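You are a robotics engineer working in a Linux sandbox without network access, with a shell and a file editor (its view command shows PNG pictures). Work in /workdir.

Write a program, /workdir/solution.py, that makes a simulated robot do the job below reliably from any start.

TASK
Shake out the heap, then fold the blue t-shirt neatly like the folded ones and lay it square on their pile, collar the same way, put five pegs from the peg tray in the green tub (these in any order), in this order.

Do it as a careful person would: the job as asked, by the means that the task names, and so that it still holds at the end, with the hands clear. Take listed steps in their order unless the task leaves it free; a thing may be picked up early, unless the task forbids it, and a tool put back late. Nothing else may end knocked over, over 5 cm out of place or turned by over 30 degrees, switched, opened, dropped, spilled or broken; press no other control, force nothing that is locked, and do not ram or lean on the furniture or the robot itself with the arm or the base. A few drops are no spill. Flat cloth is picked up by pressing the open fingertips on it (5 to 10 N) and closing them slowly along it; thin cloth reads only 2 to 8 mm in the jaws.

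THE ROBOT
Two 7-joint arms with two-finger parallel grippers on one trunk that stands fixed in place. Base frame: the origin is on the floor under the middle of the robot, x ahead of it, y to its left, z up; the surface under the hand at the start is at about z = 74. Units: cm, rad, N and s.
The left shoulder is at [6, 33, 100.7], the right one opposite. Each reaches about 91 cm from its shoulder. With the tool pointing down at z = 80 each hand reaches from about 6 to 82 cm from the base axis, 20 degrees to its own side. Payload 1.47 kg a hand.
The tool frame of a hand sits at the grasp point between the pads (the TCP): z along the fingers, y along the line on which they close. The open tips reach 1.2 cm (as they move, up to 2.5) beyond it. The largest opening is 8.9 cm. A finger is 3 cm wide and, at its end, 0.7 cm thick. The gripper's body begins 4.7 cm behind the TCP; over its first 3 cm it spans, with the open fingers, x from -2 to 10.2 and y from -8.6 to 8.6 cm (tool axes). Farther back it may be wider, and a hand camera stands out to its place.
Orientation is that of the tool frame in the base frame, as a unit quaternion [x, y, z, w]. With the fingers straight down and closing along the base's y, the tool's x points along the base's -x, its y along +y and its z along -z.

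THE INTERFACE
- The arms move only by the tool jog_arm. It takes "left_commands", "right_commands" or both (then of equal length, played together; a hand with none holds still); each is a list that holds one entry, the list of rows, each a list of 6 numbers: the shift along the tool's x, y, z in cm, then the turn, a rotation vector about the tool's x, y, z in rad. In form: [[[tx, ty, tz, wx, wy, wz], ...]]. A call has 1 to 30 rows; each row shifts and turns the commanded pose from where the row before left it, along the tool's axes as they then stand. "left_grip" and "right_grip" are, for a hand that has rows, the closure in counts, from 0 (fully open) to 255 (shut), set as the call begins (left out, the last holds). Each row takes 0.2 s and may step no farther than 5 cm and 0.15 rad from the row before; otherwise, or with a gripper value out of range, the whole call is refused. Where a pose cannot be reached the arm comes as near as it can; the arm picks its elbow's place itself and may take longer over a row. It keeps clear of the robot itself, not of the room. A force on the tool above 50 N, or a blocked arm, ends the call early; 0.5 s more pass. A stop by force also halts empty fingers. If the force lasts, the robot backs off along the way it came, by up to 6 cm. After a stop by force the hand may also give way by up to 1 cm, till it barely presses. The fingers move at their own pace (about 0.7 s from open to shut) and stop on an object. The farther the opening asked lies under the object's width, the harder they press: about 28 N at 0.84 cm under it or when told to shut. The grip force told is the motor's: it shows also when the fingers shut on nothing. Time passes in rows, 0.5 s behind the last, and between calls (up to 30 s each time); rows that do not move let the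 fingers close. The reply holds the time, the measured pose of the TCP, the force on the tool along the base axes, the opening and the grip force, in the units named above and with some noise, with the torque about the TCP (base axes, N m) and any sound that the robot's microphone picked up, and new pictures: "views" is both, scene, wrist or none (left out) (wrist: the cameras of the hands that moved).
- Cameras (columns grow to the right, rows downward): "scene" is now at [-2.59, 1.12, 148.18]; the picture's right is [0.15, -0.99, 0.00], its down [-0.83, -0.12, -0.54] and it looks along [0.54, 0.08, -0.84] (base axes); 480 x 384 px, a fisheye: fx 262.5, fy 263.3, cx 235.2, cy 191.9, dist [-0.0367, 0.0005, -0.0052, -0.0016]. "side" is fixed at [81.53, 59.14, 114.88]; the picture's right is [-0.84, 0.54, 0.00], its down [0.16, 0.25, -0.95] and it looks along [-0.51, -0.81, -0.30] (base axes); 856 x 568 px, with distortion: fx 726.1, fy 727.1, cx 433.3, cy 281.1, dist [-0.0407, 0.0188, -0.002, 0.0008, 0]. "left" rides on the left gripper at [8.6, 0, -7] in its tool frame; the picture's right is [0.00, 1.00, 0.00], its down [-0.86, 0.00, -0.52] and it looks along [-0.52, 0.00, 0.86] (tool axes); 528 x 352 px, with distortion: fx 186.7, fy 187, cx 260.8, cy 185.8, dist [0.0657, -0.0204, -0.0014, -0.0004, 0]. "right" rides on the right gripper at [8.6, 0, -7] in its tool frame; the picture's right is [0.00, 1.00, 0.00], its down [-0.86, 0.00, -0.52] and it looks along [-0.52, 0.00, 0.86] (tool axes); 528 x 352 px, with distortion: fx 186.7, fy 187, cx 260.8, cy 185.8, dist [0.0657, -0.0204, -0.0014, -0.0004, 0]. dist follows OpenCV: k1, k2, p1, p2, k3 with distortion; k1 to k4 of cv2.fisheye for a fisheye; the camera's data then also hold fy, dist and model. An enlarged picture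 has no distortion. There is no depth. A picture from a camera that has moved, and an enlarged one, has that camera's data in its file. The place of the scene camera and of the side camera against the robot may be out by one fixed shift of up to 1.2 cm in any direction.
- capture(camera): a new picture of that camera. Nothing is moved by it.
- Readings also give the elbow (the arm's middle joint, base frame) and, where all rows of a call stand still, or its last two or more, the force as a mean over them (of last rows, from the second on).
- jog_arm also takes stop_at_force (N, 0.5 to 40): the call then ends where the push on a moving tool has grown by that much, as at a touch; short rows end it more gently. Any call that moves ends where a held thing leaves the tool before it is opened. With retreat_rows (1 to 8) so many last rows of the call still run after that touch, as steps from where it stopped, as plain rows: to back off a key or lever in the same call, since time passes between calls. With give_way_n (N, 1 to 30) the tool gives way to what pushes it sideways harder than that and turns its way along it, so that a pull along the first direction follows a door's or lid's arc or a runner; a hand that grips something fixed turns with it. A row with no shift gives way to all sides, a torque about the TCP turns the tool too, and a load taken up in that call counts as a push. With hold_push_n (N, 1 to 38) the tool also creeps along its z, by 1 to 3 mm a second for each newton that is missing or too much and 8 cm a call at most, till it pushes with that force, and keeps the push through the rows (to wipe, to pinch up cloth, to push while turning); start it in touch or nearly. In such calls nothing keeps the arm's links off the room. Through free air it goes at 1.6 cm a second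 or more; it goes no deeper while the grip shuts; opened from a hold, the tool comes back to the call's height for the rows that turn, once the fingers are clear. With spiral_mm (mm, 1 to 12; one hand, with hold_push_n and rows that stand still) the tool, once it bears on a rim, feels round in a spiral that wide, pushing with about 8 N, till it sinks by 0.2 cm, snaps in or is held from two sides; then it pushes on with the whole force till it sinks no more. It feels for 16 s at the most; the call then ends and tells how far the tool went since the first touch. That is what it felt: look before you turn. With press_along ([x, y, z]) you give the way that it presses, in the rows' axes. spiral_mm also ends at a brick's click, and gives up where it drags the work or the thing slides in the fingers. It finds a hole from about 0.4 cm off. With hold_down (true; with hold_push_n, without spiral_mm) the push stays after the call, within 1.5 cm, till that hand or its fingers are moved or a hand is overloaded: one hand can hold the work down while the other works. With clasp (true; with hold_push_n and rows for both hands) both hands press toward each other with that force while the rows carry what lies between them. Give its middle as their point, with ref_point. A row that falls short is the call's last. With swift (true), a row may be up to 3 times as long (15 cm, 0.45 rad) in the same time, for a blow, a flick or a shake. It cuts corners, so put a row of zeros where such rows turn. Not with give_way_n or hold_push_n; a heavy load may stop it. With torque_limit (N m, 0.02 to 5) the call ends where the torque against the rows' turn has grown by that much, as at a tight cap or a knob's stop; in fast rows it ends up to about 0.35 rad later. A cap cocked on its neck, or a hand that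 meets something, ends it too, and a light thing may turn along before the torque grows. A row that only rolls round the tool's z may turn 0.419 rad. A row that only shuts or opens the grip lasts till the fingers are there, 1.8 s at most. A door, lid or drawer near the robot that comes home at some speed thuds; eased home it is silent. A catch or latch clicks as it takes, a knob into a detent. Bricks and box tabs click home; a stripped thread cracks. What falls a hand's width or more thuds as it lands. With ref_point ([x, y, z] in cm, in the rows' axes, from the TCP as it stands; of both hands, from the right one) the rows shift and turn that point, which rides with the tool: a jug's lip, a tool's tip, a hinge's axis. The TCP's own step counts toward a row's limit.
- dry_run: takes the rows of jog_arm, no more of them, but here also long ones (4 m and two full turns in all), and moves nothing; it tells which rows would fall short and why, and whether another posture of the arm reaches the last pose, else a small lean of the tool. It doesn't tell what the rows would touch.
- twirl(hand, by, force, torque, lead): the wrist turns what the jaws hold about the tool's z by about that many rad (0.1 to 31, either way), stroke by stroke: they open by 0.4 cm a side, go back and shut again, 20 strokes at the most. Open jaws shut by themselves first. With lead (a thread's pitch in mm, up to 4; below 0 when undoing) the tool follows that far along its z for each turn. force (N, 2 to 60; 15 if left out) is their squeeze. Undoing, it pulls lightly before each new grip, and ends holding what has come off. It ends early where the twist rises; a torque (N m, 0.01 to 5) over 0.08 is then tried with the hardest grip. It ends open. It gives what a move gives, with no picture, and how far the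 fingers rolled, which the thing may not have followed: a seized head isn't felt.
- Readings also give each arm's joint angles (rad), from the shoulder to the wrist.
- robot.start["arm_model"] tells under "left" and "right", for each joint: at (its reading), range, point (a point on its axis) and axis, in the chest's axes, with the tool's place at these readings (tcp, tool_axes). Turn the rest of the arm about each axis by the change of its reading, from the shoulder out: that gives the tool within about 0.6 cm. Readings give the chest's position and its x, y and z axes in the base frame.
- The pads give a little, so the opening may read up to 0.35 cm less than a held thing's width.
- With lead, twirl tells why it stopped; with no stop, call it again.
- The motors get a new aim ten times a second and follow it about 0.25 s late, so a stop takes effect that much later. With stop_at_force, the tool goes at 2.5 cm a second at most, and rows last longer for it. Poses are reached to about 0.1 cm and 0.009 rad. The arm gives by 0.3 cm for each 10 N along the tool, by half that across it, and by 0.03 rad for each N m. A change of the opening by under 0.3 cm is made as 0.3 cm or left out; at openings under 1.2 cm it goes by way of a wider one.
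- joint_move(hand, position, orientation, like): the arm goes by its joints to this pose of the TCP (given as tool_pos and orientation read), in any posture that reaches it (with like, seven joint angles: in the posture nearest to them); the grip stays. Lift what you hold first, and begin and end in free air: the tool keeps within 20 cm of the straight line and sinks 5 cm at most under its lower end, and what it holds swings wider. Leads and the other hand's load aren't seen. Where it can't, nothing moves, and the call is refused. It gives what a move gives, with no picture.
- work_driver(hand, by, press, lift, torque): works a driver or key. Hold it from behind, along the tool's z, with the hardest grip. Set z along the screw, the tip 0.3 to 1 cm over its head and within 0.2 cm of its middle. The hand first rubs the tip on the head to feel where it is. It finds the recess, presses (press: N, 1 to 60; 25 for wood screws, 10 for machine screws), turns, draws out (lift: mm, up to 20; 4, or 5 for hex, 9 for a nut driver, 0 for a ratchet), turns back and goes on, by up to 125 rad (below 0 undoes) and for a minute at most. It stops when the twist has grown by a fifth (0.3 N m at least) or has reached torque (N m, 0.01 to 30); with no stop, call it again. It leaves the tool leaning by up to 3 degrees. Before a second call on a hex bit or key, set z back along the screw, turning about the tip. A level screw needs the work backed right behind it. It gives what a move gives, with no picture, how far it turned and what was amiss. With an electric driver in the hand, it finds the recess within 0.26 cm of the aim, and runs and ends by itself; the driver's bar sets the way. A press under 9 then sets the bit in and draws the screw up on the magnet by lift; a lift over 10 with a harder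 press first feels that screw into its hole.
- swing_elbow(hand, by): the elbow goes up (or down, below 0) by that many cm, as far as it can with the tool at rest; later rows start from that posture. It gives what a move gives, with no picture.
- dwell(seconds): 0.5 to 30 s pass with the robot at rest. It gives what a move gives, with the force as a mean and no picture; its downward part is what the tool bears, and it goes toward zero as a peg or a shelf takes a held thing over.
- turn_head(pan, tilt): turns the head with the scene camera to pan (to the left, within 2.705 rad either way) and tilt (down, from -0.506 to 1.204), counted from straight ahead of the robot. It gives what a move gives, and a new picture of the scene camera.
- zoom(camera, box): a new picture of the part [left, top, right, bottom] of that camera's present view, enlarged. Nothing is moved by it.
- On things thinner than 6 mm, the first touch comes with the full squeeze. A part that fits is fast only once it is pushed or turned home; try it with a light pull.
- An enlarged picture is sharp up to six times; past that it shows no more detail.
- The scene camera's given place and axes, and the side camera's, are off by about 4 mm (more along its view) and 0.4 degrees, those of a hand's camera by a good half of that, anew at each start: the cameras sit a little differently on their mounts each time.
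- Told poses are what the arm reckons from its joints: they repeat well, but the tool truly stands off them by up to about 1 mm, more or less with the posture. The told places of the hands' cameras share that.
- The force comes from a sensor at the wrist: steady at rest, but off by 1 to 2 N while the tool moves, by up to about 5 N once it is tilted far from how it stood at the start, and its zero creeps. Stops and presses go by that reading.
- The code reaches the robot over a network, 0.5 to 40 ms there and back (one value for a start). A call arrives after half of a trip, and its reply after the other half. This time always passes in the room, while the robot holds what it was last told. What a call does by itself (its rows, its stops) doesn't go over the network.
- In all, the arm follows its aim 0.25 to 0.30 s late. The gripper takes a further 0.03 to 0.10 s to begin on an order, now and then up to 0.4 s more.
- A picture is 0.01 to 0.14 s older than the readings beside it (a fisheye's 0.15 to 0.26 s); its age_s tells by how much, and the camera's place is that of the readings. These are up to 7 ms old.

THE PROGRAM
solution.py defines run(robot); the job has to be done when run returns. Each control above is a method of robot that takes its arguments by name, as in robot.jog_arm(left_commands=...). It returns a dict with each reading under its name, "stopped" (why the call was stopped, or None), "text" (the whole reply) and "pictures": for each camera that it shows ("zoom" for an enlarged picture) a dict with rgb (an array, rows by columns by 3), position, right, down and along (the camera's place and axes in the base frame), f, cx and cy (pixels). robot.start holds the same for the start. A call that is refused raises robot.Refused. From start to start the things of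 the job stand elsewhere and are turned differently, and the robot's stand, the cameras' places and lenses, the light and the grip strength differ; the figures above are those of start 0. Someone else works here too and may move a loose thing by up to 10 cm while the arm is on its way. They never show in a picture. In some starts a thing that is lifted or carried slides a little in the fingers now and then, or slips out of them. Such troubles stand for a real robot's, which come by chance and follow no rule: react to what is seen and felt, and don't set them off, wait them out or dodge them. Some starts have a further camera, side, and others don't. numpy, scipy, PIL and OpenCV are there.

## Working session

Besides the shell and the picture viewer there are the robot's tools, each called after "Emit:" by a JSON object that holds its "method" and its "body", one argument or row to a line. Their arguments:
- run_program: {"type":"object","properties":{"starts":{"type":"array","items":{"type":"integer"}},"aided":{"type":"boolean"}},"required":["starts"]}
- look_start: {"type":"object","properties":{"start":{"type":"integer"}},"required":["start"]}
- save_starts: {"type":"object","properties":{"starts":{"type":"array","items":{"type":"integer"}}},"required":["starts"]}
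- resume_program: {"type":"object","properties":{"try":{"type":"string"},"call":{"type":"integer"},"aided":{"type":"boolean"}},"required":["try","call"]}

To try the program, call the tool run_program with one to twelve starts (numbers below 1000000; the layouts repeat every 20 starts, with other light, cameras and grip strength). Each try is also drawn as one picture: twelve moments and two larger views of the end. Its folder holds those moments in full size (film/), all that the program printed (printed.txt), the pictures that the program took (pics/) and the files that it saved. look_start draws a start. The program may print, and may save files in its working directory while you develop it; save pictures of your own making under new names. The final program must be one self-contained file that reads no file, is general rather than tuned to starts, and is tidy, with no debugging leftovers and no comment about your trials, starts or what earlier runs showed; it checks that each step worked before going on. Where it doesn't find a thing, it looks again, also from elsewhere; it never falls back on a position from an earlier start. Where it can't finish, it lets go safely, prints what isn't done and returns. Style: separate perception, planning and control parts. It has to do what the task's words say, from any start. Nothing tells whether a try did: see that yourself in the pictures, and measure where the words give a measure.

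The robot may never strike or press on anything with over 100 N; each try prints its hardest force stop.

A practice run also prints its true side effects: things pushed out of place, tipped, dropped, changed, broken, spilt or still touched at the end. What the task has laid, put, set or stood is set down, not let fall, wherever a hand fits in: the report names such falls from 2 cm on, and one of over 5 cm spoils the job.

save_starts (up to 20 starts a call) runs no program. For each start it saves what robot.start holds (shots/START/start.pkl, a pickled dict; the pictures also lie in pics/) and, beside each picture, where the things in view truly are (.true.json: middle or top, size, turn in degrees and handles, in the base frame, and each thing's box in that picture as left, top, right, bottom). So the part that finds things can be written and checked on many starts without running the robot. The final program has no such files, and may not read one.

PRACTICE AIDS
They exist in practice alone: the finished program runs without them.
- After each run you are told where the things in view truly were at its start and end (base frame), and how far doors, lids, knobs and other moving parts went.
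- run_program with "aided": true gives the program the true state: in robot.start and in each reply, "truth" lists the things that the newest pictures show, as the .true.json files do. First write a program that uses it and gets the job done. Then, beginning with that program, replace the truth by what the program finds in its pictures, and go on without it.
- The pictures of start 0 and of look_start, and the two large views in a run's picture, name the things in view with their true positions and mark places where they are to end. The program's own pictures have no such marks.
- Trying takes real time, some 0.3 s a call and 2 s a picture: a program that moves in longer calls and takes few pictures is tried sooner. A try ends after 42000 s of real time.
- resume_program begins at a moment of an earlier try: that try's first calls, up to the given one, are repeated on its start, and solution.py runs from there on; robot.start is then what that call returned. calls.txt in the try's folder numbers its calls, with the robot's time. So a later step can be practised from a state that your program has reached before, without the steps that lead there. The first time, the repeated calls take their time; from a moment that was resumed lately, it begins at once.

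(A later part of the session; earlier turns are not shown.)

```bash
cd /workdir; for s in 112 115 128 134 139 123; do echo "== $s"; grep -E "VARIANT|next|not the hem|no room|right edge|packet <|STACK|beyond end|AMISS|TROUBLE|STOPPED|REFUSED|SHORT|MISS" runs/042_start$s/log.txt | grep -v "'name'" | sed -E 's/ L \[.*//; s/ left \[.*//' | cut -c1-160; tail -2 runs/042_start$s/calls.txt | cut -c1-200; done
```

```text
== 112
VARIANT 0
   next sleeve keeper left left span 69.55 first True
   next HEM keeper None None span 62.31 first False
   right edge [9.22, -0.16]
TROUBLE the first side did not stay folded
   next sleeve keeper right None span 71.06 first True
   next HEM keeper None None span 66.7 first False
193 364.6 s jog_arm
194 371.2 s jog_arm
== 115
VARIANT 0
   next sleeve keeper left left span 67.14 first True
   next HEM keeper None None span 59.28 first False
   right edge [7.76, -0.05]
TROUBLE the first side did not stay folded
   next sleeve keeper right None span 68.0 first True
   next HEM keeper None None span 63.18 first False
191 360.6 s jog_arm
192 367.1 s jog_arm
== 128
VARIANT 0
   next neck keeper left None span 51.98 first True
   next lowest keeper None None span 61.49 first False
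   next neck keeper left None span 56.17 first False
   next neck keeper left None span 30.08 first False
   next neck keeper left None span 54.25 first False
141 268.2 s jog_arm
142 275.6 s jog_arm
== 134
VARIANT 0
   next sleeve keeper left left span 69.48 first True
   next HEM keeper None None span 61.86 first False
   not the hem, half 22.39
   next lowest keeper None None span 43.13 first False
   next neck keeper left None span 66.4 first False
   next sleeve keeper left None span 38.38 first False
   next lowest keeper None None span 58.91 first False
174 339.4 s jog_arm
175 340.7 s jog_arm
== 139
VARIANT 0
   next sleeve keeper left left span 65.89 first True
   next HEM keeper None None span 60.5 first False
   not the hem, half 22.22
   next lowest keeper None None span 42.58 first False
   next sleeve keeper right left span 67.96 first False
   next HEM keeper None None span 58.09 first False
183 341.5 s jog_arm
184 342.9 s jog_arm
== 123
VARIANT 0
   next sleeve keeper left left span 52.05 first True
   next HEM keeper None None span 56.65 first False
   right edge [10.14, -0.03]
   packet <[54.9 -3.4] 6.1 [36.  25.1]> collar [37.3 -7.4] gap 1.71
   packet <[54.9 -3.4] 5.9 [36.  25.1]> collar [37.4 -7.5] gap 1.69
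   REFUSED
   REFUSED
   SHORT [['left', array([ 49.4, -14.9,  89.5,   0.1,   0. ,   0.1]), array([ 48.6, -11.4,  90. ]), [0.54, 0.62, 0.41, 1.34, -0.29, 1.29, 1.06]]] ['left hand ou
   SHORT [['left', array([ 49.4, -14.9,  89.5,   0.1,   0. ,   0.1]), array([ 48.6, -11.4,  90.6]), [0.54, 0.62, 0.41, 1.32, -0.29, 1.31, 1.06]]] ['left hand ou
   SHORT [['left', array([ 49.4, -14.9,  89.5,   0.1,   0. ,   0.1]), array([ 48.6, -11.4,  90.6]), [0.54, 0.62, 0.41, 1.32, -0.29, 1.31, 1.06]]] ['left hand ou
   SHORT [['left', array([ 49.4, -14.9,  89.5,   0.1,   0. ,   0.1]), array([ 48.6, -11.4,  90.6]), [0.54, 0.62, 0.41, 1.32, -0.29, 1.31, 1.06]]] ['left hand ou
TROUBLE a place was out of reach
247 485.3 s jog_arm
248 486.5 s jog_arm
```

```bash
cd /workdir; cat dev/src/f_job.py
```

```text
# --------------------------------------------------------------------- job

PEGS = 5
SLOTS = (-2.6, 2.6, 0, -1.3, 1.3)  # where the pegs go, across the tub
FRONT_CONTRAST = 0.02      # how clearly the neck's seam shows on a shirt that lies on its back
ALLOWANCE = vec(1.2, 1.3)  # the creases are set this much farther apart than the pile is long and wide
TAB = 3.9                  # how much of the pinched edge falls outward as the shirt is let go on the pile
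SLANT = 0.045              # the right crease is set at this angle, since its far end rolls inward
OVERHANG = 2.2             # how far the shirt may reach beyond the pile
THICKNESS = 4.8            # how high it may stand on the pile
COLLAR_OFFSET = 3.6        # how far its neckline may lie off the middle
LAST_ATTEMPT = 1100        # the latest time at which the shirt is begun anew, in s


class Job:
    """The steps of the task."""

    def __init__(self, robot):
        self.arms = Arms(robot)
        self.room, self.stacked = None, False
        self.strokes = []  # those by which the linen tray has left its place
        self.slant = 0     # 1 while the hands have the hem with their fingers closed toward its corners
        self.fault = 0; log('VARIANT', self.fault)  #DEV

    def inject(self, number, hand=None):  #DEV
        if self.fault == number:  #DEV
            self.fault = None; log('INJECT', number, hand)  #DEV
            if hand: self.arms.still([hand], jaws=3); self.arms.still([hand], 4); self.arms.still([hand], jaws=0); raise Trouble('injected slip')  #DEV
            return True  #DEV

    @property
    def middle(self):
        return plan_middle(self.room)

    # looking

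    def search(self, hand, find, name):
        """Looks for a thing with the head, then with a hand's camera from several places."""
        side = SIDE[hand]
        thing = find(self.arms.zoom(Box((48, side * 42), 0, (52, 70)).corners()))
        for spot in ((48, side * 36), (66, side * 33), (48, 5), (68, side * 5)):
            if not thing:
                self.arms.take_posture({hand: aim(spot, 106)})
                thing = find(self.arms.capture(hand))
        if not thing:
            raise Trouble(name + " can't be found")
        return thing

    def home_in(self, hand, find, name, guess, z, ahead=0.0, tolerance=2.5):
        """Brings a hand over a thing and finds it with that hand's camera, until it is where it was expected."""
        for _ in range(6):
            goal = {hand: aim(guess.at(ahead, 0), z, guess.yaw)}
            if hand in self.arms.holding or norm(self.arms.tip(hand)[:2] - guess.origin) < 12:
                self.arms.lift(goal)
                self.arms.move(goal)
            else:
                self.arms.take_posture(goal)
            picture = self.arms.capture(hand)
            thing = find(picture, window(guess.origin, norm(guess.size) / 2 + 11))
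            if thing and norm(thing.origin - guess.origin) < tolerance and abs(wrap(thing.yaw - guess.yaw, np.pi)) < 0.3:
                return thing, picture
            guess = thing or self.search(hand, lambda picture: find(picture, WHOLE_TABLE), name)
        raise Trouble(name + " can't be made out")

    def see_pile(self, guess, top, right=-np.inf):
        """The pile and its tray, as far as they lie to the left of a y."""
        self.arms.still(["left"], jaws=8)
        find = lambda picture, box: find_pile(picture, top - 0.3, (*box[:2], max(box[2], right), box[3]))
        pile, picture = self.home_in("left", find, "the pile", guess, top + 27, ahead=6)
        return pile, find_linen_tray(picture, pile)

    def see(self, z=TABLE + 0.6, wide=False):
        """The loose shirt as it lies now."""
        half = 62 if wide else 39
        picture = self.arms.zoom([self.middle.at(-6, half), self.middle.at(-6, -half), self.middle.at(72, 0)])
        return Cloth(picture, self.room, self.arms.links(), z)

    def survey(self):
        """Finds the things on the table with the hands' cameras and sets the head's camera right by them."""
        arms = self.arms
        arms.park()
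        arms.look()
        pile = self.search("left", lambda picture: find_pile(picture, TABLE + 3), "the pile")
        arms.take_posture({"left": aim(pile.origin, TABLE + 22)})
        arms.move({"left": aim(pile.origin, TABLE + 13)}, jaws={"left": 0})
        arms.move({"left": aim(pile.origin, TABLE + 1)}, stop_at_force=3)
        top = arms.tip("left")[2]
        arms.move({"left": aim(pile.origin, TABLE + 16)})
        pile, tray = self.see_pile(pile, top)
        seen = find_pile(arms.zoom(Box(pile.origin, 0, (52, 48)).corners()), top - 0.3, window(pile.origin, 28))
        shift = outline_shift(arms.view, seen.outline, pile.outline) if seen else np.zeros(2)
        anchors = [(vec(*pile.at(8, 4) + shift, top), vec(*pile.at(8, 4), top))] if seen else []

        row = Box.around(np.vstack([peg.corners() for peg in self.search("right", find_pegs, "the pegs")]))
        arms.take_posture({"right": aim(row.origin + [1, 3], TABLE + 22)})
        picture = arms.capture("right")
        pegs = find_pegs(picture, window(row.origin, 24), 0.1) or self.search("right", find_pegs, "the pegs")
        peg_tray = find_peg_tray(picture, pegs)
        tub = self.search("right", find_tub, "the tub")
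        tub = self.home_in("right", find_tub, "the tub", tub, TABLE + 20, tolerance=4)[0]
        arms.park(["right"])
        seen = find_pegs(arms.zoom(Box(peg_tray.origin, 0, (30, 34)).corners()), window(peg_tray.origin, 18), 0.1)
        if len(seen) == len(pegs):
            anchors.append([vec(*np.mean([peg.origin for peg in some], 0), PEG_LEVEL) for some in (seen, pegs)])
        if anchors:
            arms.mount_error = find_mount_error(arms.view, *np.array(anchors).transpose(1, 0, 2))
        arms.park()
        edge = find_table_edge(arms.zoom(Box((25, 8), 0, (30, 44)).corners()), 8)
        self.room = Room(edge, pile, top, tray, peg_tray, tub, len(pegs))
        log('survey edge', edge, 'top', top, 'pile', pile, 'tray', tray, 'pegs', peg_tray, 'tub', tub, 'middle', self.middle, 'lane', plan_lane(self.room))  #DEV
        log('   anchors', [a - b for a, b in anchors], arms.mount_error[:3], np.degrees(arms.mount_error[3:]))  #DEV

    # shaking out

    def trail(self, hand, yaw):
        """Shakes the shirt from one hand and draws it out on the table, so that what hung lowest lies nearest."""
        arms, middle, ahead = self.arms, self.middle, 3.3 * abs(yaw)
        start = Frame((self.room.edge, min(middle.origin[1], 5)), 0) if hand == "left" else middle
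        at = lambda frame, u, v, z: {hand: aim(frame.at(u, SIDE[hand] * v), TABLE + z, yaw)}
        arms.move({hand: arms.shifted(hand, z=10)}, at(middle, 22, 4, 50), at(middle, 19, 4, 78))
        arms.shake(vec(0, 0, 11), 3)
        arms.note('hang'); log('   yaw', yaw)  #DEV
        arms.move(at(start, 9 + ahead, 1, 77), at(middle, 28 + ahead, 7, 50), at(middle, 48 + ahead / 3, 11, 33),
                  at(middle, 55, 13, 20), step=4)

    def take_ends(self):
        """Picks the heap up by a tip, and with the other hand by the end farthest from that. Gives the first hand."""
        arms, first = self.arms, pinch_sideways(self.see(wide=True), self.room)
        arms.pinch([first])
        self.trail(first.hand, first.hanging_yaw())
        arms.note('trailed')  #DEV
        arms.pinch([pinch_farthest(OTHER[first.hand], self.see(), self.room, arms.tip(first.hand)[:2])])
        return first.hand

    def shake_open(self, offset):
        """Holds the shirt up taut, shakes it and lays it down away from the robot, without letting go.

        Gives how far apart the hands got.
        """
        arms, frame = self.arms, Frame(self.middle.origin + offset, 0)
        at = lambda u, half, z: abreast(frame, u, half, z)
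        half = np.clip(arms.span() / 2 - 2, 12, 21)
        arms.move({hand: arms.shifted(hand, z=6) for hand in SIDE}, at(22, half, TABLE + 40), at(19, half, HANG))
        arms.tighten(2.4, 4)
        half = arms.span() / 2 - 0.9
        arms.move(at(19, half, HANG))
        arms.shake(vec(9, 0, 6), 2)
        arms.note('two-hand hang')  #DEV
        arms.move(at(8, half, HANG), at(8, half, HANG - 10), at(34, half, TABLE + 33), at(51, min(half, 24), TABLE + 13),
                  at(54, min(half, 21), TABLE + 5), step=4)
        arms.note('laid')  #DEV
        return 2 * half

    def take_hem(self, first=None):
        """Shakes the shirt open and regrasps it, round by round, until the hands have the corners of its hem.

        The keeper is the hand that has one of them. Once the other has a sleeve, the keeper takes the second sleeve,
        and held by both sleeves the shirt shows its whole hem. The hand that came first is taken to have a sleeve.
        """
        arms, offset, keeper = self.arms, np.zeros(2), OTHER.get(first)
        for _ in range(7):
            if time.time() - _T0 > 16000: raise Trouble('DEV front end took too long')  #DEV
            span = self.shake_open(offset)
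            cloth, held = self.see(), (arms.tip("left") + arms.tip("right"))[:2] / 2
            corners = find_hem(cloth, held) if span > 2 * HALF_WIDTH - 3 else None
            pinches = corners and pinch_hem(corners, cloth, self.room, 0)
            log('   next', 'HEM' if pinches else 'hem out of reach' if corners else 'lowest' if not keeper else 'sleeve' if hung_by_sleeve(cloth, held, OTHER[keeper]) else 'neck', 'keeper', keeper, hem_side(cloth, held), 'span', span, 'first', bool(first))  #DEV
            if pinches:
                arms.release(SIDE)
                self.slant = 0
                return arms.pinch(pinches)
            if corners and not offset.any():
                offset = np.clip(self.middle.at(19, 0) - np.mean(list(corners.values()), 0), [-4, -8], [4, 8])
                continue
            keeper, offset = keeper and (hem_side(cloth, held) or keeper), np.zeros(2)
            if not keeper:
                pinch = pinch_lowest(cloth, self.room, held)
                keeper = pinch.hand
            elif first == OTHER[keeper] or hung_by_sleeve(cloth, held, OTHER[keeper]):
                pinch, keeper = pinch_below(keeper, cloth, self.room, held), None
            else:
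                pinch = pinch_below(OTHER[keeper], cloth, self.room, held)
            first = None
            arms.release([pinch.hand])
            arms.pinch([pinch])
        raise Trouble("the shirt's hem did not come out")

    def hang_by_hem(self, lane):
        """Lifts the shirt by its hem, pulls that straight and shakes it. Gives half the distance between the hands."""
        arms, foot, inward = self.arms, Frame((self.room.edge, lane.origin[1]), 0), self.slant * QUARTER
        now = wrap(bearing(arms.tip("left") - arms.tip("right")) - QUARTER)
        half, centre = np.clip(arms.span() / 2 - 1, 17, 20.5), (arms.tip("left") + arms.tip("right"))[:2] / 2
        arms.move({hand: arms.shifted(hand, z=7) for hand in SIDE},
                  abreast(Frame((centre + foot.at(22, 0)) / 2, now / 2), 0, half, TABLE + 26, inward),
                  abreast(foot, 22, half, TABLE + 45, inward), abreast(foot, 20, half, HANG, inward))
        arms.tighten(3.6, 1.6, widest=50)
        half = arms.span() / 2 - 0.25
        arms.move(abreast(foot, 20, half, HANG, inward))
        arms.shake(vec(9, 0, 7), 2)
        arms.note('hem hang')  #DEV
        return half

    def lay_out(self, lane, half):
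        """Lays the upper part of the shirt, held by its hem, along the lane."""
        end, inward = min(53, 85 - lane.origin[0]), self.slant * QUARTER
        self.arms.move(abreast(lane, 1, half, HANG, inward), abreast(lane, 2, half, HANG - 6, inward),
                       abreast(lane, end, half, TABLE + 14, self.slant * 1.05), step=3.5)
        self.arms.note('hem lay')  #DEV

    def front_is_up(self, body):
        picture = self.arms.zoom(Box(body.at(6, 0), 0, (26, 30)).corners())
        contrast = find_scoop(picture, body, TABLE + 0.8, 2)[0]
        t = self.arms.truth(); front = t and t['own_corners'][0][1] < t['own_corners'][1][1]; log('   FACING', f'{contrast:.4f}', 'truth front', front)  #DEV
        return contrast > FRONT_CONTRAST

    def change_hands(self, lane, half):
        """Turns the hanging shirt round: lays its hem down sideways and takes each corner with the other hand."""
        arms, foot, k = self.arms, Frame((self.room.edge, lane.origin[1]), 0), self.slant
        end = Frame((self.room.edge + 5.5 + half, max(self.room.free_strip()[0] + 8, -7)), -QUARTER)
        arms.move(abreast(foot, 43, half, TABLE + 31, k * QUARTER), abreast(foot, 24, half, HANG - 6, k * QUARTER))
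        arms.move(abreast(Frame(end.at(-20, -3), -0.3), 0, half, TABLE + 52, k * QUARTER),
                  abreast(Frame(end.at(-26, -1), -0.9), 0, half, TABLE + 37, k * QUARTER),
                  abreast(end, -28, half, TABLE + 25, k * QUARTER), abreast(end, -8, half, TABLE + 8, k * 1.0),
                  abreast(end, -3, half, TABLE + 3, k * 0.8), abreast(end, 0, half, TABLE + 2.4, k * 0.8), step=3.5)
        arms.note('sideways')  #DEV
        arms.release(SIDE, dict.fromkeys(SIDE, 2 * end.u))
        arms.park()
        cloth, self.slant = self.see(), 1
        corners = {hand: cloth.tip(end.u - side * end.v, end.at(1.5, -side * (half + 0.5)), 6) for hand, side in SIDE.items()}
        pinches = all(corner is not None for corner in corners.values()) and pinch_hem(corners, cloth, self.room, 1)
        if not pinches:
            raise Trouble("the hem's corners can't be reached")
        arms.pinch(pinches)

    def spread(self):
        """Shakes the heap out and lays the shirt on its front, still held by its hem. Gives its frame."""
        wanted = lane = plan_lane(self.room)
        self.take_hem(self.take_ends())
        failures, corrected = 0, False
        for _ in range(8):
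            if time.time() - _T0 > 17000: raise Trouble('DEV front end took too long')  #DEV
            half = self.hang_by_hem(lane)
            if failures >= 2:
                log('   not the hem, half', half)  #DEV
                self.take_hem()
                failures = 0
                continue
            if half < 19:
                log('   not the hem: narrow', half)  #DEV
                self.change_hands(lane, max(half, 17))
                failures += 1
                continue
            self.lay_out(lane, half)
            body = find_body(self.see(), lane)
            if body is None:
                failures += 1
                lane = Frame(wanted.at(2 * (failures % 2), 0), 0)
            elif self.front_is_up(body):
                self.change_hands(lane, half)
            elif has_room(self.room, body) or corrected and body.origin[0] > self.room.edge - 0.5:
                return body
            else:
                miss = (wanted.origin - body.origin) * [1, 0.8]
                lane, corrected = Frame(lane.origin + np.clip(miss, [0, -5], [4, 5]), 0), True
< truncated lines 265-439 >
..., grip, way):
        """Brings the linen tray to the end of a way, with a new look and a new grip where it does not follow."""
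        room = self.room
        for _ in range(5):
            passed = np.argmin([norm(frame.origin - room.tray.origin) + 20 * abs(frame.yaw - room.tray.yaw) for frame in way])
            if self.slide_tray(grip, way[min(passed + 1, len(way) - 1):]):
                return
            self.see_tray(grip[1])
            if norm(room.tray.origin - way[-1].origin) < 2.5 and abs(room.tray.yaw - way[-1].yaw) < 0.15:
                return
        raise Trouble("the linen tray did not come along")

    def bring_pile(self, cloth):
        """Brings the pile beside the folded shirt, to where both hands reach it, with its collar to the left."""
        room, limit = self.room, cloth.points[:, 1].max()
        room.pile, room.tray = self.see_pile(room.pile, room.top)
        log('   pile', room.pile, 'tray', room.tray)  #DEV
        for grip, way in plan_tray_strokes(room, limit):
            self.strokes.append((grip, way))
            self.stroke(grip, way)
        room.pile = self.see_pile(room.pile, room.top, limit + 3)[0]
        room.tray = Box(room.tray.at(room.tray.local(room.pile.origin)[0], 0), room.tray.yaw, room.tray.size)
        log('   pile', room.pile, 'tray', room.tray)  #DEV

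    def pinch_packet(self, frame):
        """Pinches the folded shirt's right edge through all its layers. Gives a frame along that edge and the places."""
        self.arms.park()
        cloth, packet = self.see_packet(frame)
        length = packet.size[0]
        points = {hand: packet.at(u, 1.6 - cloth.reach(packet, 1, -1, u, 1.5))
                  for hand, u in (("left", 11.3 - length / 2), ("right", length / 2 - 3))}
        if np.isnan(list(points.values())).any():
            raise Trouble("the folded shirt's edge is not in sight")
        edge = Frame((points["left"] + points["right"]) / 2, packet.yaw)
        base = Frame(edge.at(edge.local(packet.origin)[0], 0), edge.yaw)
        self.arms.pinch([Pinch(hand, point, -base.v, base.yaw, 5.6, z=TABLE + 0.5) for hand, point in points.items()])
        return base, {hand: base.local(point) for hand, point in points.items()}

    def lay_on_pile(self, places, neck):
        """Lays the shirt, which hangs from its right edge, on the pile in an S: the left flap, then the rest over it.

        The neck hangs so far below the fingertips. In the end they pat down the places that they have pinched.
        """
        arms, pile, top = self.arms, self.room.pile, self.room.top
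        base, half = Frame(pile.at(0.3, 0), pile.yaw - np.pi), (pile.size + ALLOWANCE)[1] / 2
        end = half - TAB + np.clip((neck - half + TAB) / 2, -1.2, 1.2)
        turning, height = -half - 1, end + half + 1.5
        hold = lambda v, z, lag=0.3, hanging=True: along_edge(base, places, v, top + z, lag, hanging)
        arms.move(hold(turning + 45 - height, 45), step=2)
        arms.still(SIDE, 3)
        self.inject(1, 'right')  #DEV
        arms.note('above'); log('   neck', neck, 'end', end, places); self.shot(top + 22)  #DEV
        arms.move(hold(turning, height), step=1.5)
        arms.note('turning'); self.shot(top + 12)  #DEV
        arms.move(hold(end - 6, 8.2, 0.15, False), hold(end, 2.2, 0, False), step=1.5)
        arms.note('put'); self.shot(top + 3)  #DEV
        arms.release(SIDE, opening=2.6)
        self.stacked = True
        arms.move(hold(end + 3.5, 4.2, 0, False), hold(half + 2, 12, 0, False), step=1.2)
        arms.call('capture', camera='scene'); arms.note('unpatted'); log('     ', arms.truth())  #DEV
        arms.move(hold(half - 2.2, 7, 0, False), jaws=dict.fromkeys(SIDE, 0))
        arms.move(hold(half - 2.2, 1.2, 0, False), step=1.5, stop_at_force=3)
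        arms.note('patted')  #DEV

    def stack(self, frame, neck):
        """Lifts the folded shirt by its right edge and lays it on the pile, which turns its front up."""
        self.bring_pile(self.see_packet(frame)[0])
        base, places = self.pinch_packet(frame)
        self.arms.move(along_edge(base, places, 2, TABLE + 7),
                       along_edge(Frame(base.at(-2, 11), -0.3), places, 0, TABLE + 25),
                       along_edge(Frame((46, base.origin[1] + 20), -1), places, 0, TABLE + 46, 0.15), step=2)
        self.arms.note('packet hang'); self.shot(TABLE + 25)  #DEV
        if self.fault == 3: self.arms.still(['left'], jaws=3); self.inject(3, 'right')  #DEV
        self.lay_on_pile(places, neck)

    def shot(self, z):  #DEV
        arms = self.arms; c = (arms.tip('left') + arms.tip('right')) / 2; h = max(c[2] - z, 6)  #DEV
        p = arms.view.project(np.array([(c[0] + a, c[1] + b, z + d) for a in (-22, 8) for b in (-22, 26) for d in (-h, h)]))  #DEV
        arms.call('zoom', camera='scene', box=[int(x) for x in np.r_[np.clip(p.min(0), 0, (480, 384)), np.clip(p.max(0), 0, (480, 384))]])  #DEV
        with suppress(Trouble): arms.call('capture', camera='side')  #DEV
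    def inspect(self):
        """Looks at the stack from above its collar and from above its other half. Gives what is amiss, or None."""
        arms, pile, top = self.arms, self.room.pile, self.room.top
        arms.lift(SIDE)
        arms.park(["right"])
        arms.still(["left"], jaws=8)
        pictures = []
        for u in (9, -11):
            arms.take_posture({"left": aim(pile.at(u, 0), top + 27, pile.yaw)})
            pictures.append(arms.capture("left"))
        for u, v in ((-24, 0), (9, -13.6), (9, 13.6)): arms.move({"left": aim(pile.at(u, v), top + 27, pile.yaw)}); pictures.append(arms.capture("left"))  #DEV
        import pickle; pickle.dump(dict(pics=[p.data for p in pictures], pile=(pile.origin, pile.yaw, pile.size), top=top, truth=arms.reply.get('truth')), open(f'stack{arms.calls}.pkl', 'wb')); pictures = pictures[:2]  #DEV
        arms.park()  #DEV
        contrast, scoop = find_scoop(pictures[0], Frame(pile.at(pile.size[0] / 2, 0), pile.yaw + np.pi), top + 2, 8)
        beyond = max(find_overhang(picture, pile, top + 2, end) for picture, end in zip(pictures, (1, -1)))
        log('   STACK scoop', f'{contrast:.4f}', scoop, 'beyond', beyond, 'height', find_height(pictures, pile, top))  #DEV
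        arms.zoom(Box(pile.origin, 0, (50, 46)).corners()); arms.note('released'); log('     ', arms.truth(), [t for t in arms.reply.get('truth', []) if 'folded' in t['name']][:1])  #DEV
        with suppress(Trouble): arms.call('capture', camera='side')  #DEV
        if contrast < 0.6 * FRONT_CONTRAST or abs(scoop[1]) > COLLAR_OFFSET:
            return "the shirt's collar is not in the middle on top"
        if beyond > OVERHANG:
            return "the shirt does not lie square on the pile"
        return "the shirt does not lie smooth" if find_height(pictures, pile, top) > THICKNESS else None

    def clear_tray(self):
        """Lifts the shirt away from the linen tray, or off the pile by its collar, and lays it down unfolded."""
        arms, room = self.arms, self.room
        pinches = [Pinch("left", room.pile.at(u, 0), room.pile.v, opening=6.5, z=room.top + 2)
                   for u in (room.pile.size[0] / 2 - 2.3, -8)]
        if not self.stacked:
            with suppress(Trouble):
                pinches[0] = pinch_sideways(self.see(wide=True), room)
        hand = self.pinch_either(pinches)
        self.stacked = False
        at = lambda u, v, z: {hand: aim(self.middle.at(u, v), TABLE + z)}
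        arms.move({hand: arms.shifted(hand, z=20)}, at(22, 18 * (hand == "left"), 62), at(19, 2 * SIDE[hand], 78))
        arms.shake(vec(0, 0, 11), 3)
        arms.note('cleared'); arms.call('capture', camera='scene')  #DEV
        arms.move(at(8, 0, 77), at(26, 0, 52), at(46, 0, 26), at(52, 0, 3), step=4)
        self.let_go()
        arms.call('capture', camera='scene'); arms.note('laid down')  #DEV

    def pinch_either(self, pinches):
        """Tries one pinch and, if that gets nothing, the other. Gives the hand that holds."""
        try:
            self.arms.pinch(pinches[:1])
        except Trouble:
            self.let_go()
            self.arms.pinch(pinches[1:])
        return min(self.arms.holding)

    def return_tray(self):
        """Slides the linen tray back the way it came, and looks whether it is in its place."""
        while self.strokes:
            grip, way = self.strokes[-1]
            self.stroke(grip, way[::-1])
            if len(self.strokes) == 1:
                self.see_tray(grip[1])
                if norm(self.room.tray.origin - way[0].origin) > 3 or abs(self.room.tray.yaw - way[0].yaw) > 0.2:
                    self.stroke(grip, way[:1])
            self.strokes.pop()
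        self.arms.park()

    # pegs

    def loose_pegs(self, picture, box=WHOLE_TABLE):
        """The pegs that are not in the tub, the one nearest to the middle of a window first."""
        pegs = find_pegs(picture, box, 0.1 if box[1] - box[0] < 50 else 0.2)
        return sorted((peg for peg in pegs if self.room.tub.gap(peg.origin) > 0.5),
                      key=lambda peg: norm(peg.origin - [np.mean(box[:2]), np.mean(box[2:])]))

    def see_pegs(self, closely):
        """The loose pegs as the head sees them; where it sees none, a hand's camera may look again."""
        arms, room = self.arms, self.room
        arms.park()
        picture = arms.zoom(Box(room.peg_tray.origin + [10, 8], 0, (52, 64)).corners())
        room.tub = find_tub(picture) or room.tub
        pegs = self.loose_pegs(picture)
        if closely and not pegs:
            with suppress(Trouble):
                return self.search("right", self.loose_pegs, "a peg")
        return pegs

    def move_peg(self, guess, slot):
        """Puts the loose peg that is nearest to a guess in the tub. Tells whether it got there."""
        arms, room = self.arms, self.room
        nearest = lambda picture, box: next(iter(self.loose_pegs(picture, box)), None)
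        peg = self.home_in("right", nearest, "a peg", guess, TABLE + 12, tolerance=1.2)[0]
        arms.move({"right": aim(peg.origin, TABLE + 3.5, peg.yaw)}, jaws={"right": 3.2})
        arms.move({"right": aim(peg.origin, TABLE + 0.8, peg.yaw)}, step=1.5, stop_at_force=6)
        if arms.tip("right")[2] < TABLE + 1.6:
            arms.still(["right"], jaws=0.8)
        arms.note('peg')  #DEV
        if not 1.1 < arms.opening("right") < 2.3:
            arms.still(["right"], jaws=3.2)
            return False
        arms.holding.add("right")
        room.tub = self.home_in("right", find_tub, "the tub", room.tub, TABLE + 13)[0]
        place = lambda z: {"right": aim(room.tub.at(0, slot), z, room.tub.yaw)}
        arms.move(place(TABLE + 5))
        arms.move(place(TABLE + 0.8), step=1.5, stop_at_force=3)
        arrived = arms.opening("right") > 1.1
        arms.note('in tub')  #DEV
        arms.release(["right"], opening=2.6)
        arms.lift(["right"])
        return arrived

    def put_pegs(self):
        """Puts five pegs in the tub, with a look before each and after the last."""
        done = 0
        for _ in range(3 * PEGS):
            loose = self.see_pegs(closely=done < PEGS)
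            log('   loose pegs', len(loose), 'done', done)  #DEV
            done = min(done, max(self.room.pegs, PEGS) - len(loose))
            if done >= PEGS or not loose:
                break
            try:
                done += self.move_peg(loose[0], SLOTS[max(done, 0)])
            except Trouble:
                log('TROUBLE peg', sys.exc_info()[1])  #DEV
                self.let_go()
        self.arms.park()
        if done < PEGS:
            raise Trouble("not all five pegs are known to lie in the tub")

    # the whole

    def let_go(self):
        """Sets down what the hands still hold, in the middle of the table, and puts them aside."""
        arms = self.arms
        for _ in range(3):
            try:
                arms.holding = {hand for hand in arms.holding if 0.1 < arms.opening(hand) < 2.3}
                empty = set(SIDE) - arms.holding
                if empty:
                    arms.release(empty, opening=3)
                    arms.park(empty)
                if any(arms.tip(hand)[2] > TABLE + 4 for hand in arms.holding):
                    half = min(arms.span() / 2, 14) if len(arms.holding) == 2 else 0
                    z = max(arms.tip(hand)[2] for hand in arms.holding)
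                    for u, height in ((22, max(z, TABLE + 20)), (40, TABLE + 16), (44, TABLE + 3)):
                        aims = abreast(self.middle, u, half, height)
                        arms.move({hand: np.r_[aims[hand][:3], arms.aims[hand][3], 0, 0] for hand in arms.holding})
                if arms.holding:
                    arms.release(arms.holding, opening=3)
                return arms.park()
            except Trouble:
                log('TROUBLE let_go', sys.exc_info()[1])  #DEV
                continue

    def shirt(self):
        """Shakes out, folds and stacks the shirt, and begins anew if that goes wrong. Gives what is amiss, or None."""
        amiss = None
        for _ in range(5):
            if time.time() - _T0 > 12000: break  #DEV
            if self.arms.state["clock"] > LAST_ATTEMPT:
                break
            try:
                if self.strokes:
                    self.clear_tray()
                    self.return_tray()
                self.stack(*self.fold(self.spread()))
                amiss = self.inspect()
                if self.inject(0): amiss = 'injected'  #DEV
                if not amiss:
                    break
                log('AMISS', amiss)  #DEV
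            except Trouble as trouble:
                amiss = str(trouble)
                log('TROUBLE', amiss); self.arms.note('trouble'); self.arms.call('capture', camera='scene')  #DEV
                self.let_go()
        return amiss

    def attempt(self, step):
        """Does a step. Where it can't be done, lets go and gives the reason."""
        try:
            step()
        except Trouble as trouble:
            self.let_go()
            return str(trouble)
        return None

    def do(self):
        """Does the whole task. Gives what is not done."""
        lost = self.attempt(self.survey)
        if lost:
            return [lost, "the shirt is not folded", "the pegs are not in the tub"]
        undone = [self.shirt()]
        if self.attempt(self.return_tray):
            undone.append("the linen tray is not back in its place")
        if not self.stacked:
            undone.append("the shirt is not on the pile, and so the pegs are left in their tray")
        else:
            undone.append(self.attempt(self.put_pegs))
        return [reason for reason in undone if reason]


def run(robot):
    job = Job(robot)
    for reason in job.do():
        print("Not done:", reason)
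    job.arms.note('end')  #DEV
_run = run  #DEV
def run(robot):  #DEV
    try: _run(robot)  #DEV
    except Exception: import traceback; log(traceback.format_exc()); raise  #DEV
```

```bash
cd /workdir; sed -n 263,442p dev/src/f_job.py
```

```text
                miss = (wanted.origin - body.origin) * [1, 0.8]
                lane, corrected = Frame(lane.origin + np.clip(miss, [0, -5], [4, 5]), 0), True
                log('   no room, lane', lane)  #DEV
        raise Trouble("the shirt did not come to lie flat")

    # folding

    def follow(self, flap, within=2.0):
        """Looks where the shirt has slid to while the hands have a flap. Gives its outline, unless the arms hide it."""
        with suppress(Trouble):
            cloth = self.see(TABLE + 1)
            if flap.rest is not None:
                flap.shirt = track(cloth, flap.shirt, flap.rest, within)
            return cloth

    def turn_over(self, flap, corrections):
        """Carries a raised flap over, draws it on until the crease is in its place, and lets it go."""
        arms = self.arms
        arms.move(flap.aims(0, 0.85), flap.aims(-0.55, 0.5), flap.aims(-1, 0.12), step=2.4)
        for _ in range(corrections):
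            cloth = self.follow(flap)
            beyond = cloth and flap.overshoot(cloth)
            log('   overshoot', beyond, 'further', flap.further, 'tension', arms.tension())  #DEV
            if not beyond or max(beyond.values()) < 0.45 and min(beyond.values()) > -1:
                break
            again = bool(min(beyond.values()) < -1)
            for hand, error in beyond.items():
                flap.further[hand] += np.clip(1.7 * error, -8, 8) - 2 * again if again else np.clip(1.7 * error, -0.5, 8)
            if max(flap.further.values()) > 7:
                raise Trouble("a crease does not come to its place")
            flap.slacken(np.clip(0.2 * (arms.tension() - 3), 0, 1))
            arms.move(*[flap.aims(-0.3, 0.6), flap.aims(0.15, 0.85), flap.aims(-0.55, 0.5)] * again,
                      flap.aims(-1, 0.12), step=2)
        arms.move(flap.aims(-1, 0), step=1.5)
        arms.release(SIDE, dict.fromkeys(SIDE, -2.2 * flap.crease.u), 2.2)
        arms.park()

    def fold_across(self, body, length):
        """Folds the hem, which the hands hold, back to the shoulders, a little to the left to spare the right sleeve."""
        arms, flap = self.arms, Flap(body, Frame((length, 0), 0), (-19, 19), 8)
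        log('   hands in body', [body.local(arms.tip(hand)[:2]) for hand in SIDE])  #DEV
        for hand, side in SIDE.items():
            flap.hold(hand, body.at(DROP, 0.7 + side * arms.span() / 2), body.yaw - side * self.slant * 1.05, turns=self.slant)
        flap.slacken(1.1)
        arms.move(flap.aims(0.4, 0.65), step=2.5)
        self.turn_over(flap, corrections=5)
        arms.note('crossed')  #DEV
        return flap.shirt

    def see_folded(self, guess, across):
        """The shirt that is folded to its length: its outline, its frame and that length."""
        cloth = self.see(TABLE + 1)
        frame = find_folded(cloth, guess, across)
        length = np.nanmedian([cloth.reach(frame, 0, 1, v) for v in np.linspace(*across, 7)])
        log('   folded', frame, 'length', length, [cloth.reach(frame, 0, 1, v) for v in (20, 12, 0, -12, -20)], 'left', [cloth.reach(frame, 1, 1, u) for u in range(4, 36, 5)], 'right', [cloth.reach(frame, 1, -1, u) for u in range(4, 36, 5)])  #DEV
        if not abs(length - self.room.pile.size[0] - 1.5) < 3:
            raise Trouble("the shirt is not folded to its length")
        return cloth, frame, length

    def pinch_flap(self, cloth, frame, length, hand, offset, slant=0.0):
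        """Pinches the side that lies toward a hand: that hand at its far corner, the other one at its sleeve."""
        side, outline = SIDE[hand], frame.local(cloth.points)
        end = np.nanmin([cloth.reach(frame, 0, 1, side * 19), length + 2])
        corner = pinch_side(hand, side, frame, cloth, self.room, np.arange(end - 2.4, end - 9, -0.5),
                            yaw=frame.yaw, opening=4.4, z=TABLE + 0.3)
        sleeve = pinch_shoulder(OTHER[hand], side, frame, cloth, self.room, opening=4.4, lean=0.5)
        self.arms.pinch([sleeve, corner])
        flap = Flap(frame, Frame((0, side * (offset - 6 * slant)), side * (QUARTER + slant)),
                    sorted((-side * 7, -side * (length - 2))), 2, rest=outline[side * outline[:, 1] < 3])
        flap.hold(hand, corner.point - 1.8 * corner.outward, *corner.aim[3:5])
        flap.hold(sleeve.hand, sleeve.point, *sleeve.aim[3:5])
        return flap

    def draw_sleeve_out(self, flap):
        """Draws the right sleeve outward until the shirt begins to follow."""
        arms, before = self.arms, flap.crease
        outward = unit(before.u + 0.25 * flap.shirt.u)
        arms.move({"left": arms.shifted("left", z=3.5), "right": arms.shifted("right", z=0.6)})
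        level = flap.shirt.local(arms.tip("left")[:2])[0]
        start = flap.shirt.at(level, 0)
        for _ in range(4):
            goal = arms.shifted("left", 2 * outward)
            if (goal[:2] - start) @ before.u > 33 or norm(goal[:2] - SHOULDER["left"][:2]) > REACH + 2:
                break
            arms.move({"left": goal}, step=1)
            self.follow(flap)
            if (flap.shirt.at(level, 0) - start) @ before.u > 0.4:
                break
        flap.hold("left", arms.tip("left")[:2] + 0.5 * before.u, *arms.aims["left"][3:5])
        arms.note('sleeve out'); log('   places', flap.places)  #DEV

    def slide_right(self, flap, shift):
        """Draws the whole shirt to the right by its raised flap."""
        flat = flap.aims(1, 0)
        raised = lambda by: {hand: goal + vec(0, -by, 8, 0, 0, 0) for hand, goal in flat.items()}
        self.arms.move(raised(-3.5), raised(shift - 2.8), step=1.6)
        flap.shirt = Frame(flap.shirt.origin - [0, shift], flap.shirt.yaw)
        self.arms.note('slid'); log('   shift', shift, 'expected', flap.shirt)  #DEV
        self.follow(flap, 5)

    def fold_right(self, frame, offset):
        """Folds the right side in, with its sleeve, at an offset from the collar's middle."""
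        flap = self.pinch_flap(*self.see_folded(frame, (-18, 18)), "right", offset, SLANT)
        self.draw_sleeve_out(flap)
        flap.slacken(0.6)
        shift = plan_slide(self.room, flap.shirt)
        if shift > 1.5:
            self.slide_right(flap, shift)
        else:
            self.arms.move(flap.aims(0.8, 0.4), step=2.2)
        self.inject(2, 'left')  #DEV
        flap.slacken(1.3, ["right"])
        self.turn_over(flap, corrections=5)
        self.arms.note('side right')  #DEV
        return flap.shirt

    def fold(self, frame):
        """Folds the shirt to the size of the pile. Gives its frame, and how far its neck lies from its right edge."""
        length, width = self.room.pile.size + ALLOWANCE
        offset = width / 2 - TAB
        frame = self.fold_right(self.fold_across(frame, length), offset - 0.7)
        cloth, frame, length = self.see_folded(frame, (-2, 19))
        edge = find_edge(cloth, frame, 1, -1, np.arange(8.0, 32))
        log('   right edge', edge)  #DEV
        if not edge or abs(edge[0] + 12 * edge[1] - offset) > 2.2 or abs(edge[1]) > 0.15:
            raise Trouble("the first side did not stay folded")
        flap = self.pinch_flap(cloth, frame, length, "left", width / 2)
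        flap.slacken(1)
        self.arms.move(flap.aims(0.8, 0.4), step=2.2)
        self.turn_over(flap, corrections=0)
        self.arms.note('side left')  #DEV
        return frame, edge[0] + 6 * edge[1] - 0.2

    # stacking

    def see_packet(self, frame):
        """The outline and the rectangle of the folded shirt."""
        cloth = self.see(TABLE + 1)
        packet = find_packet(cloth, frame)
        log('   packet', packet, 'collar', packet and find_collar(cloth, frame, 5), 'gap', packet and packet.gap(cloth.points).max())  #DEV
        if not packet or np.any(np.abs(packet.size - self.room.pile.size - [1.5, 0]) > [3, 7]):
            raise Trouble("the shirt is not folded to the size of the pile")
        return cloth, packet

    def see_tray(self, side):
        """Finds the linen tray again, by its pile and from above the rim on one side."""
        arms, room = self.arms, self.room
        pile = self.see_pile(room.pile, room.top + 1.5 * self.stacked)[0]
        pile = Box(pile.origin, room.pile.yaw + wrap(pile.yaw - room.pile.yaw, np.pi), room.pile.size)
        guess = room.tray.moved(room.pile, pile)
        arms.move({"left": aim(guess.at(6, side * 12), room.top + 24, guess.yaw)})
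        room.put_tray(find_rim(arms.capture("left"), guess, side))
        log('   seen', pile, 'guess', guess, 'rim', room.tray)  #DEV

    def slide_tray(self, grip, way):
        """Slides the linen tray, with its pile, along a way. Tells whether the fingers kept their hold on its rim."""
        arms, tray = self.arms, self.room.tray
        rim = lambda frame, height, wider=0: on_rim(frame, tray.size[1] + wider, grip, height)
        holds = lambda: 0.25 < arms.opening("left") < 0.8 and arms.tip("left")[2] < TABLE + 1.3
        arms.take_posture(rim(tray, 14))
        arms.move(rim(tray, 3), jaws={"left": 2.2})
        if not arms.move(rim(tray, 0), step=2, stop_at_force=5) and arms.tip("left")[2] > TABLE + 1:
            arms.move(rim(tray, 2.5, 0.8), rim(tray, 0, 0.8), step=2, stop_at_force=10)
        arms.still(["left"], jaws=0)
        arms.note('rim')  #DEV
        arrived = holds()
        for start, end in zip([tray] + way, way):
            if arrived:
                arrived = arms.move(*[rim(frame, 0.3) for frame in between(start, end)], step=1, stop_at_force=35) and holds()
                hand = Frame(arms.tip("left")[:2], arms.aims["left"][3])
                self.room.put_tray(Frame(hand.at(-grip[0], -grip[1] * tray.size[1] / 2), hand.yaw))
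                arms.note('slid tray'); log('   torque', arms.state['left_wrist_torque'], arrived, arms.state['stopped'])  #DEV
        arms.still(["left"], jaws=2.2)
        arms.move(rim(self.room.tray, 4.5), rim(self.room.tray, 13.5))
        return arrived

    def stroke(self, grip, way):
        """Brings the linen tray to the end of a way, with a new look and a new grip where it does not follow."""
        room = self.room
        for _ in range(5):
```

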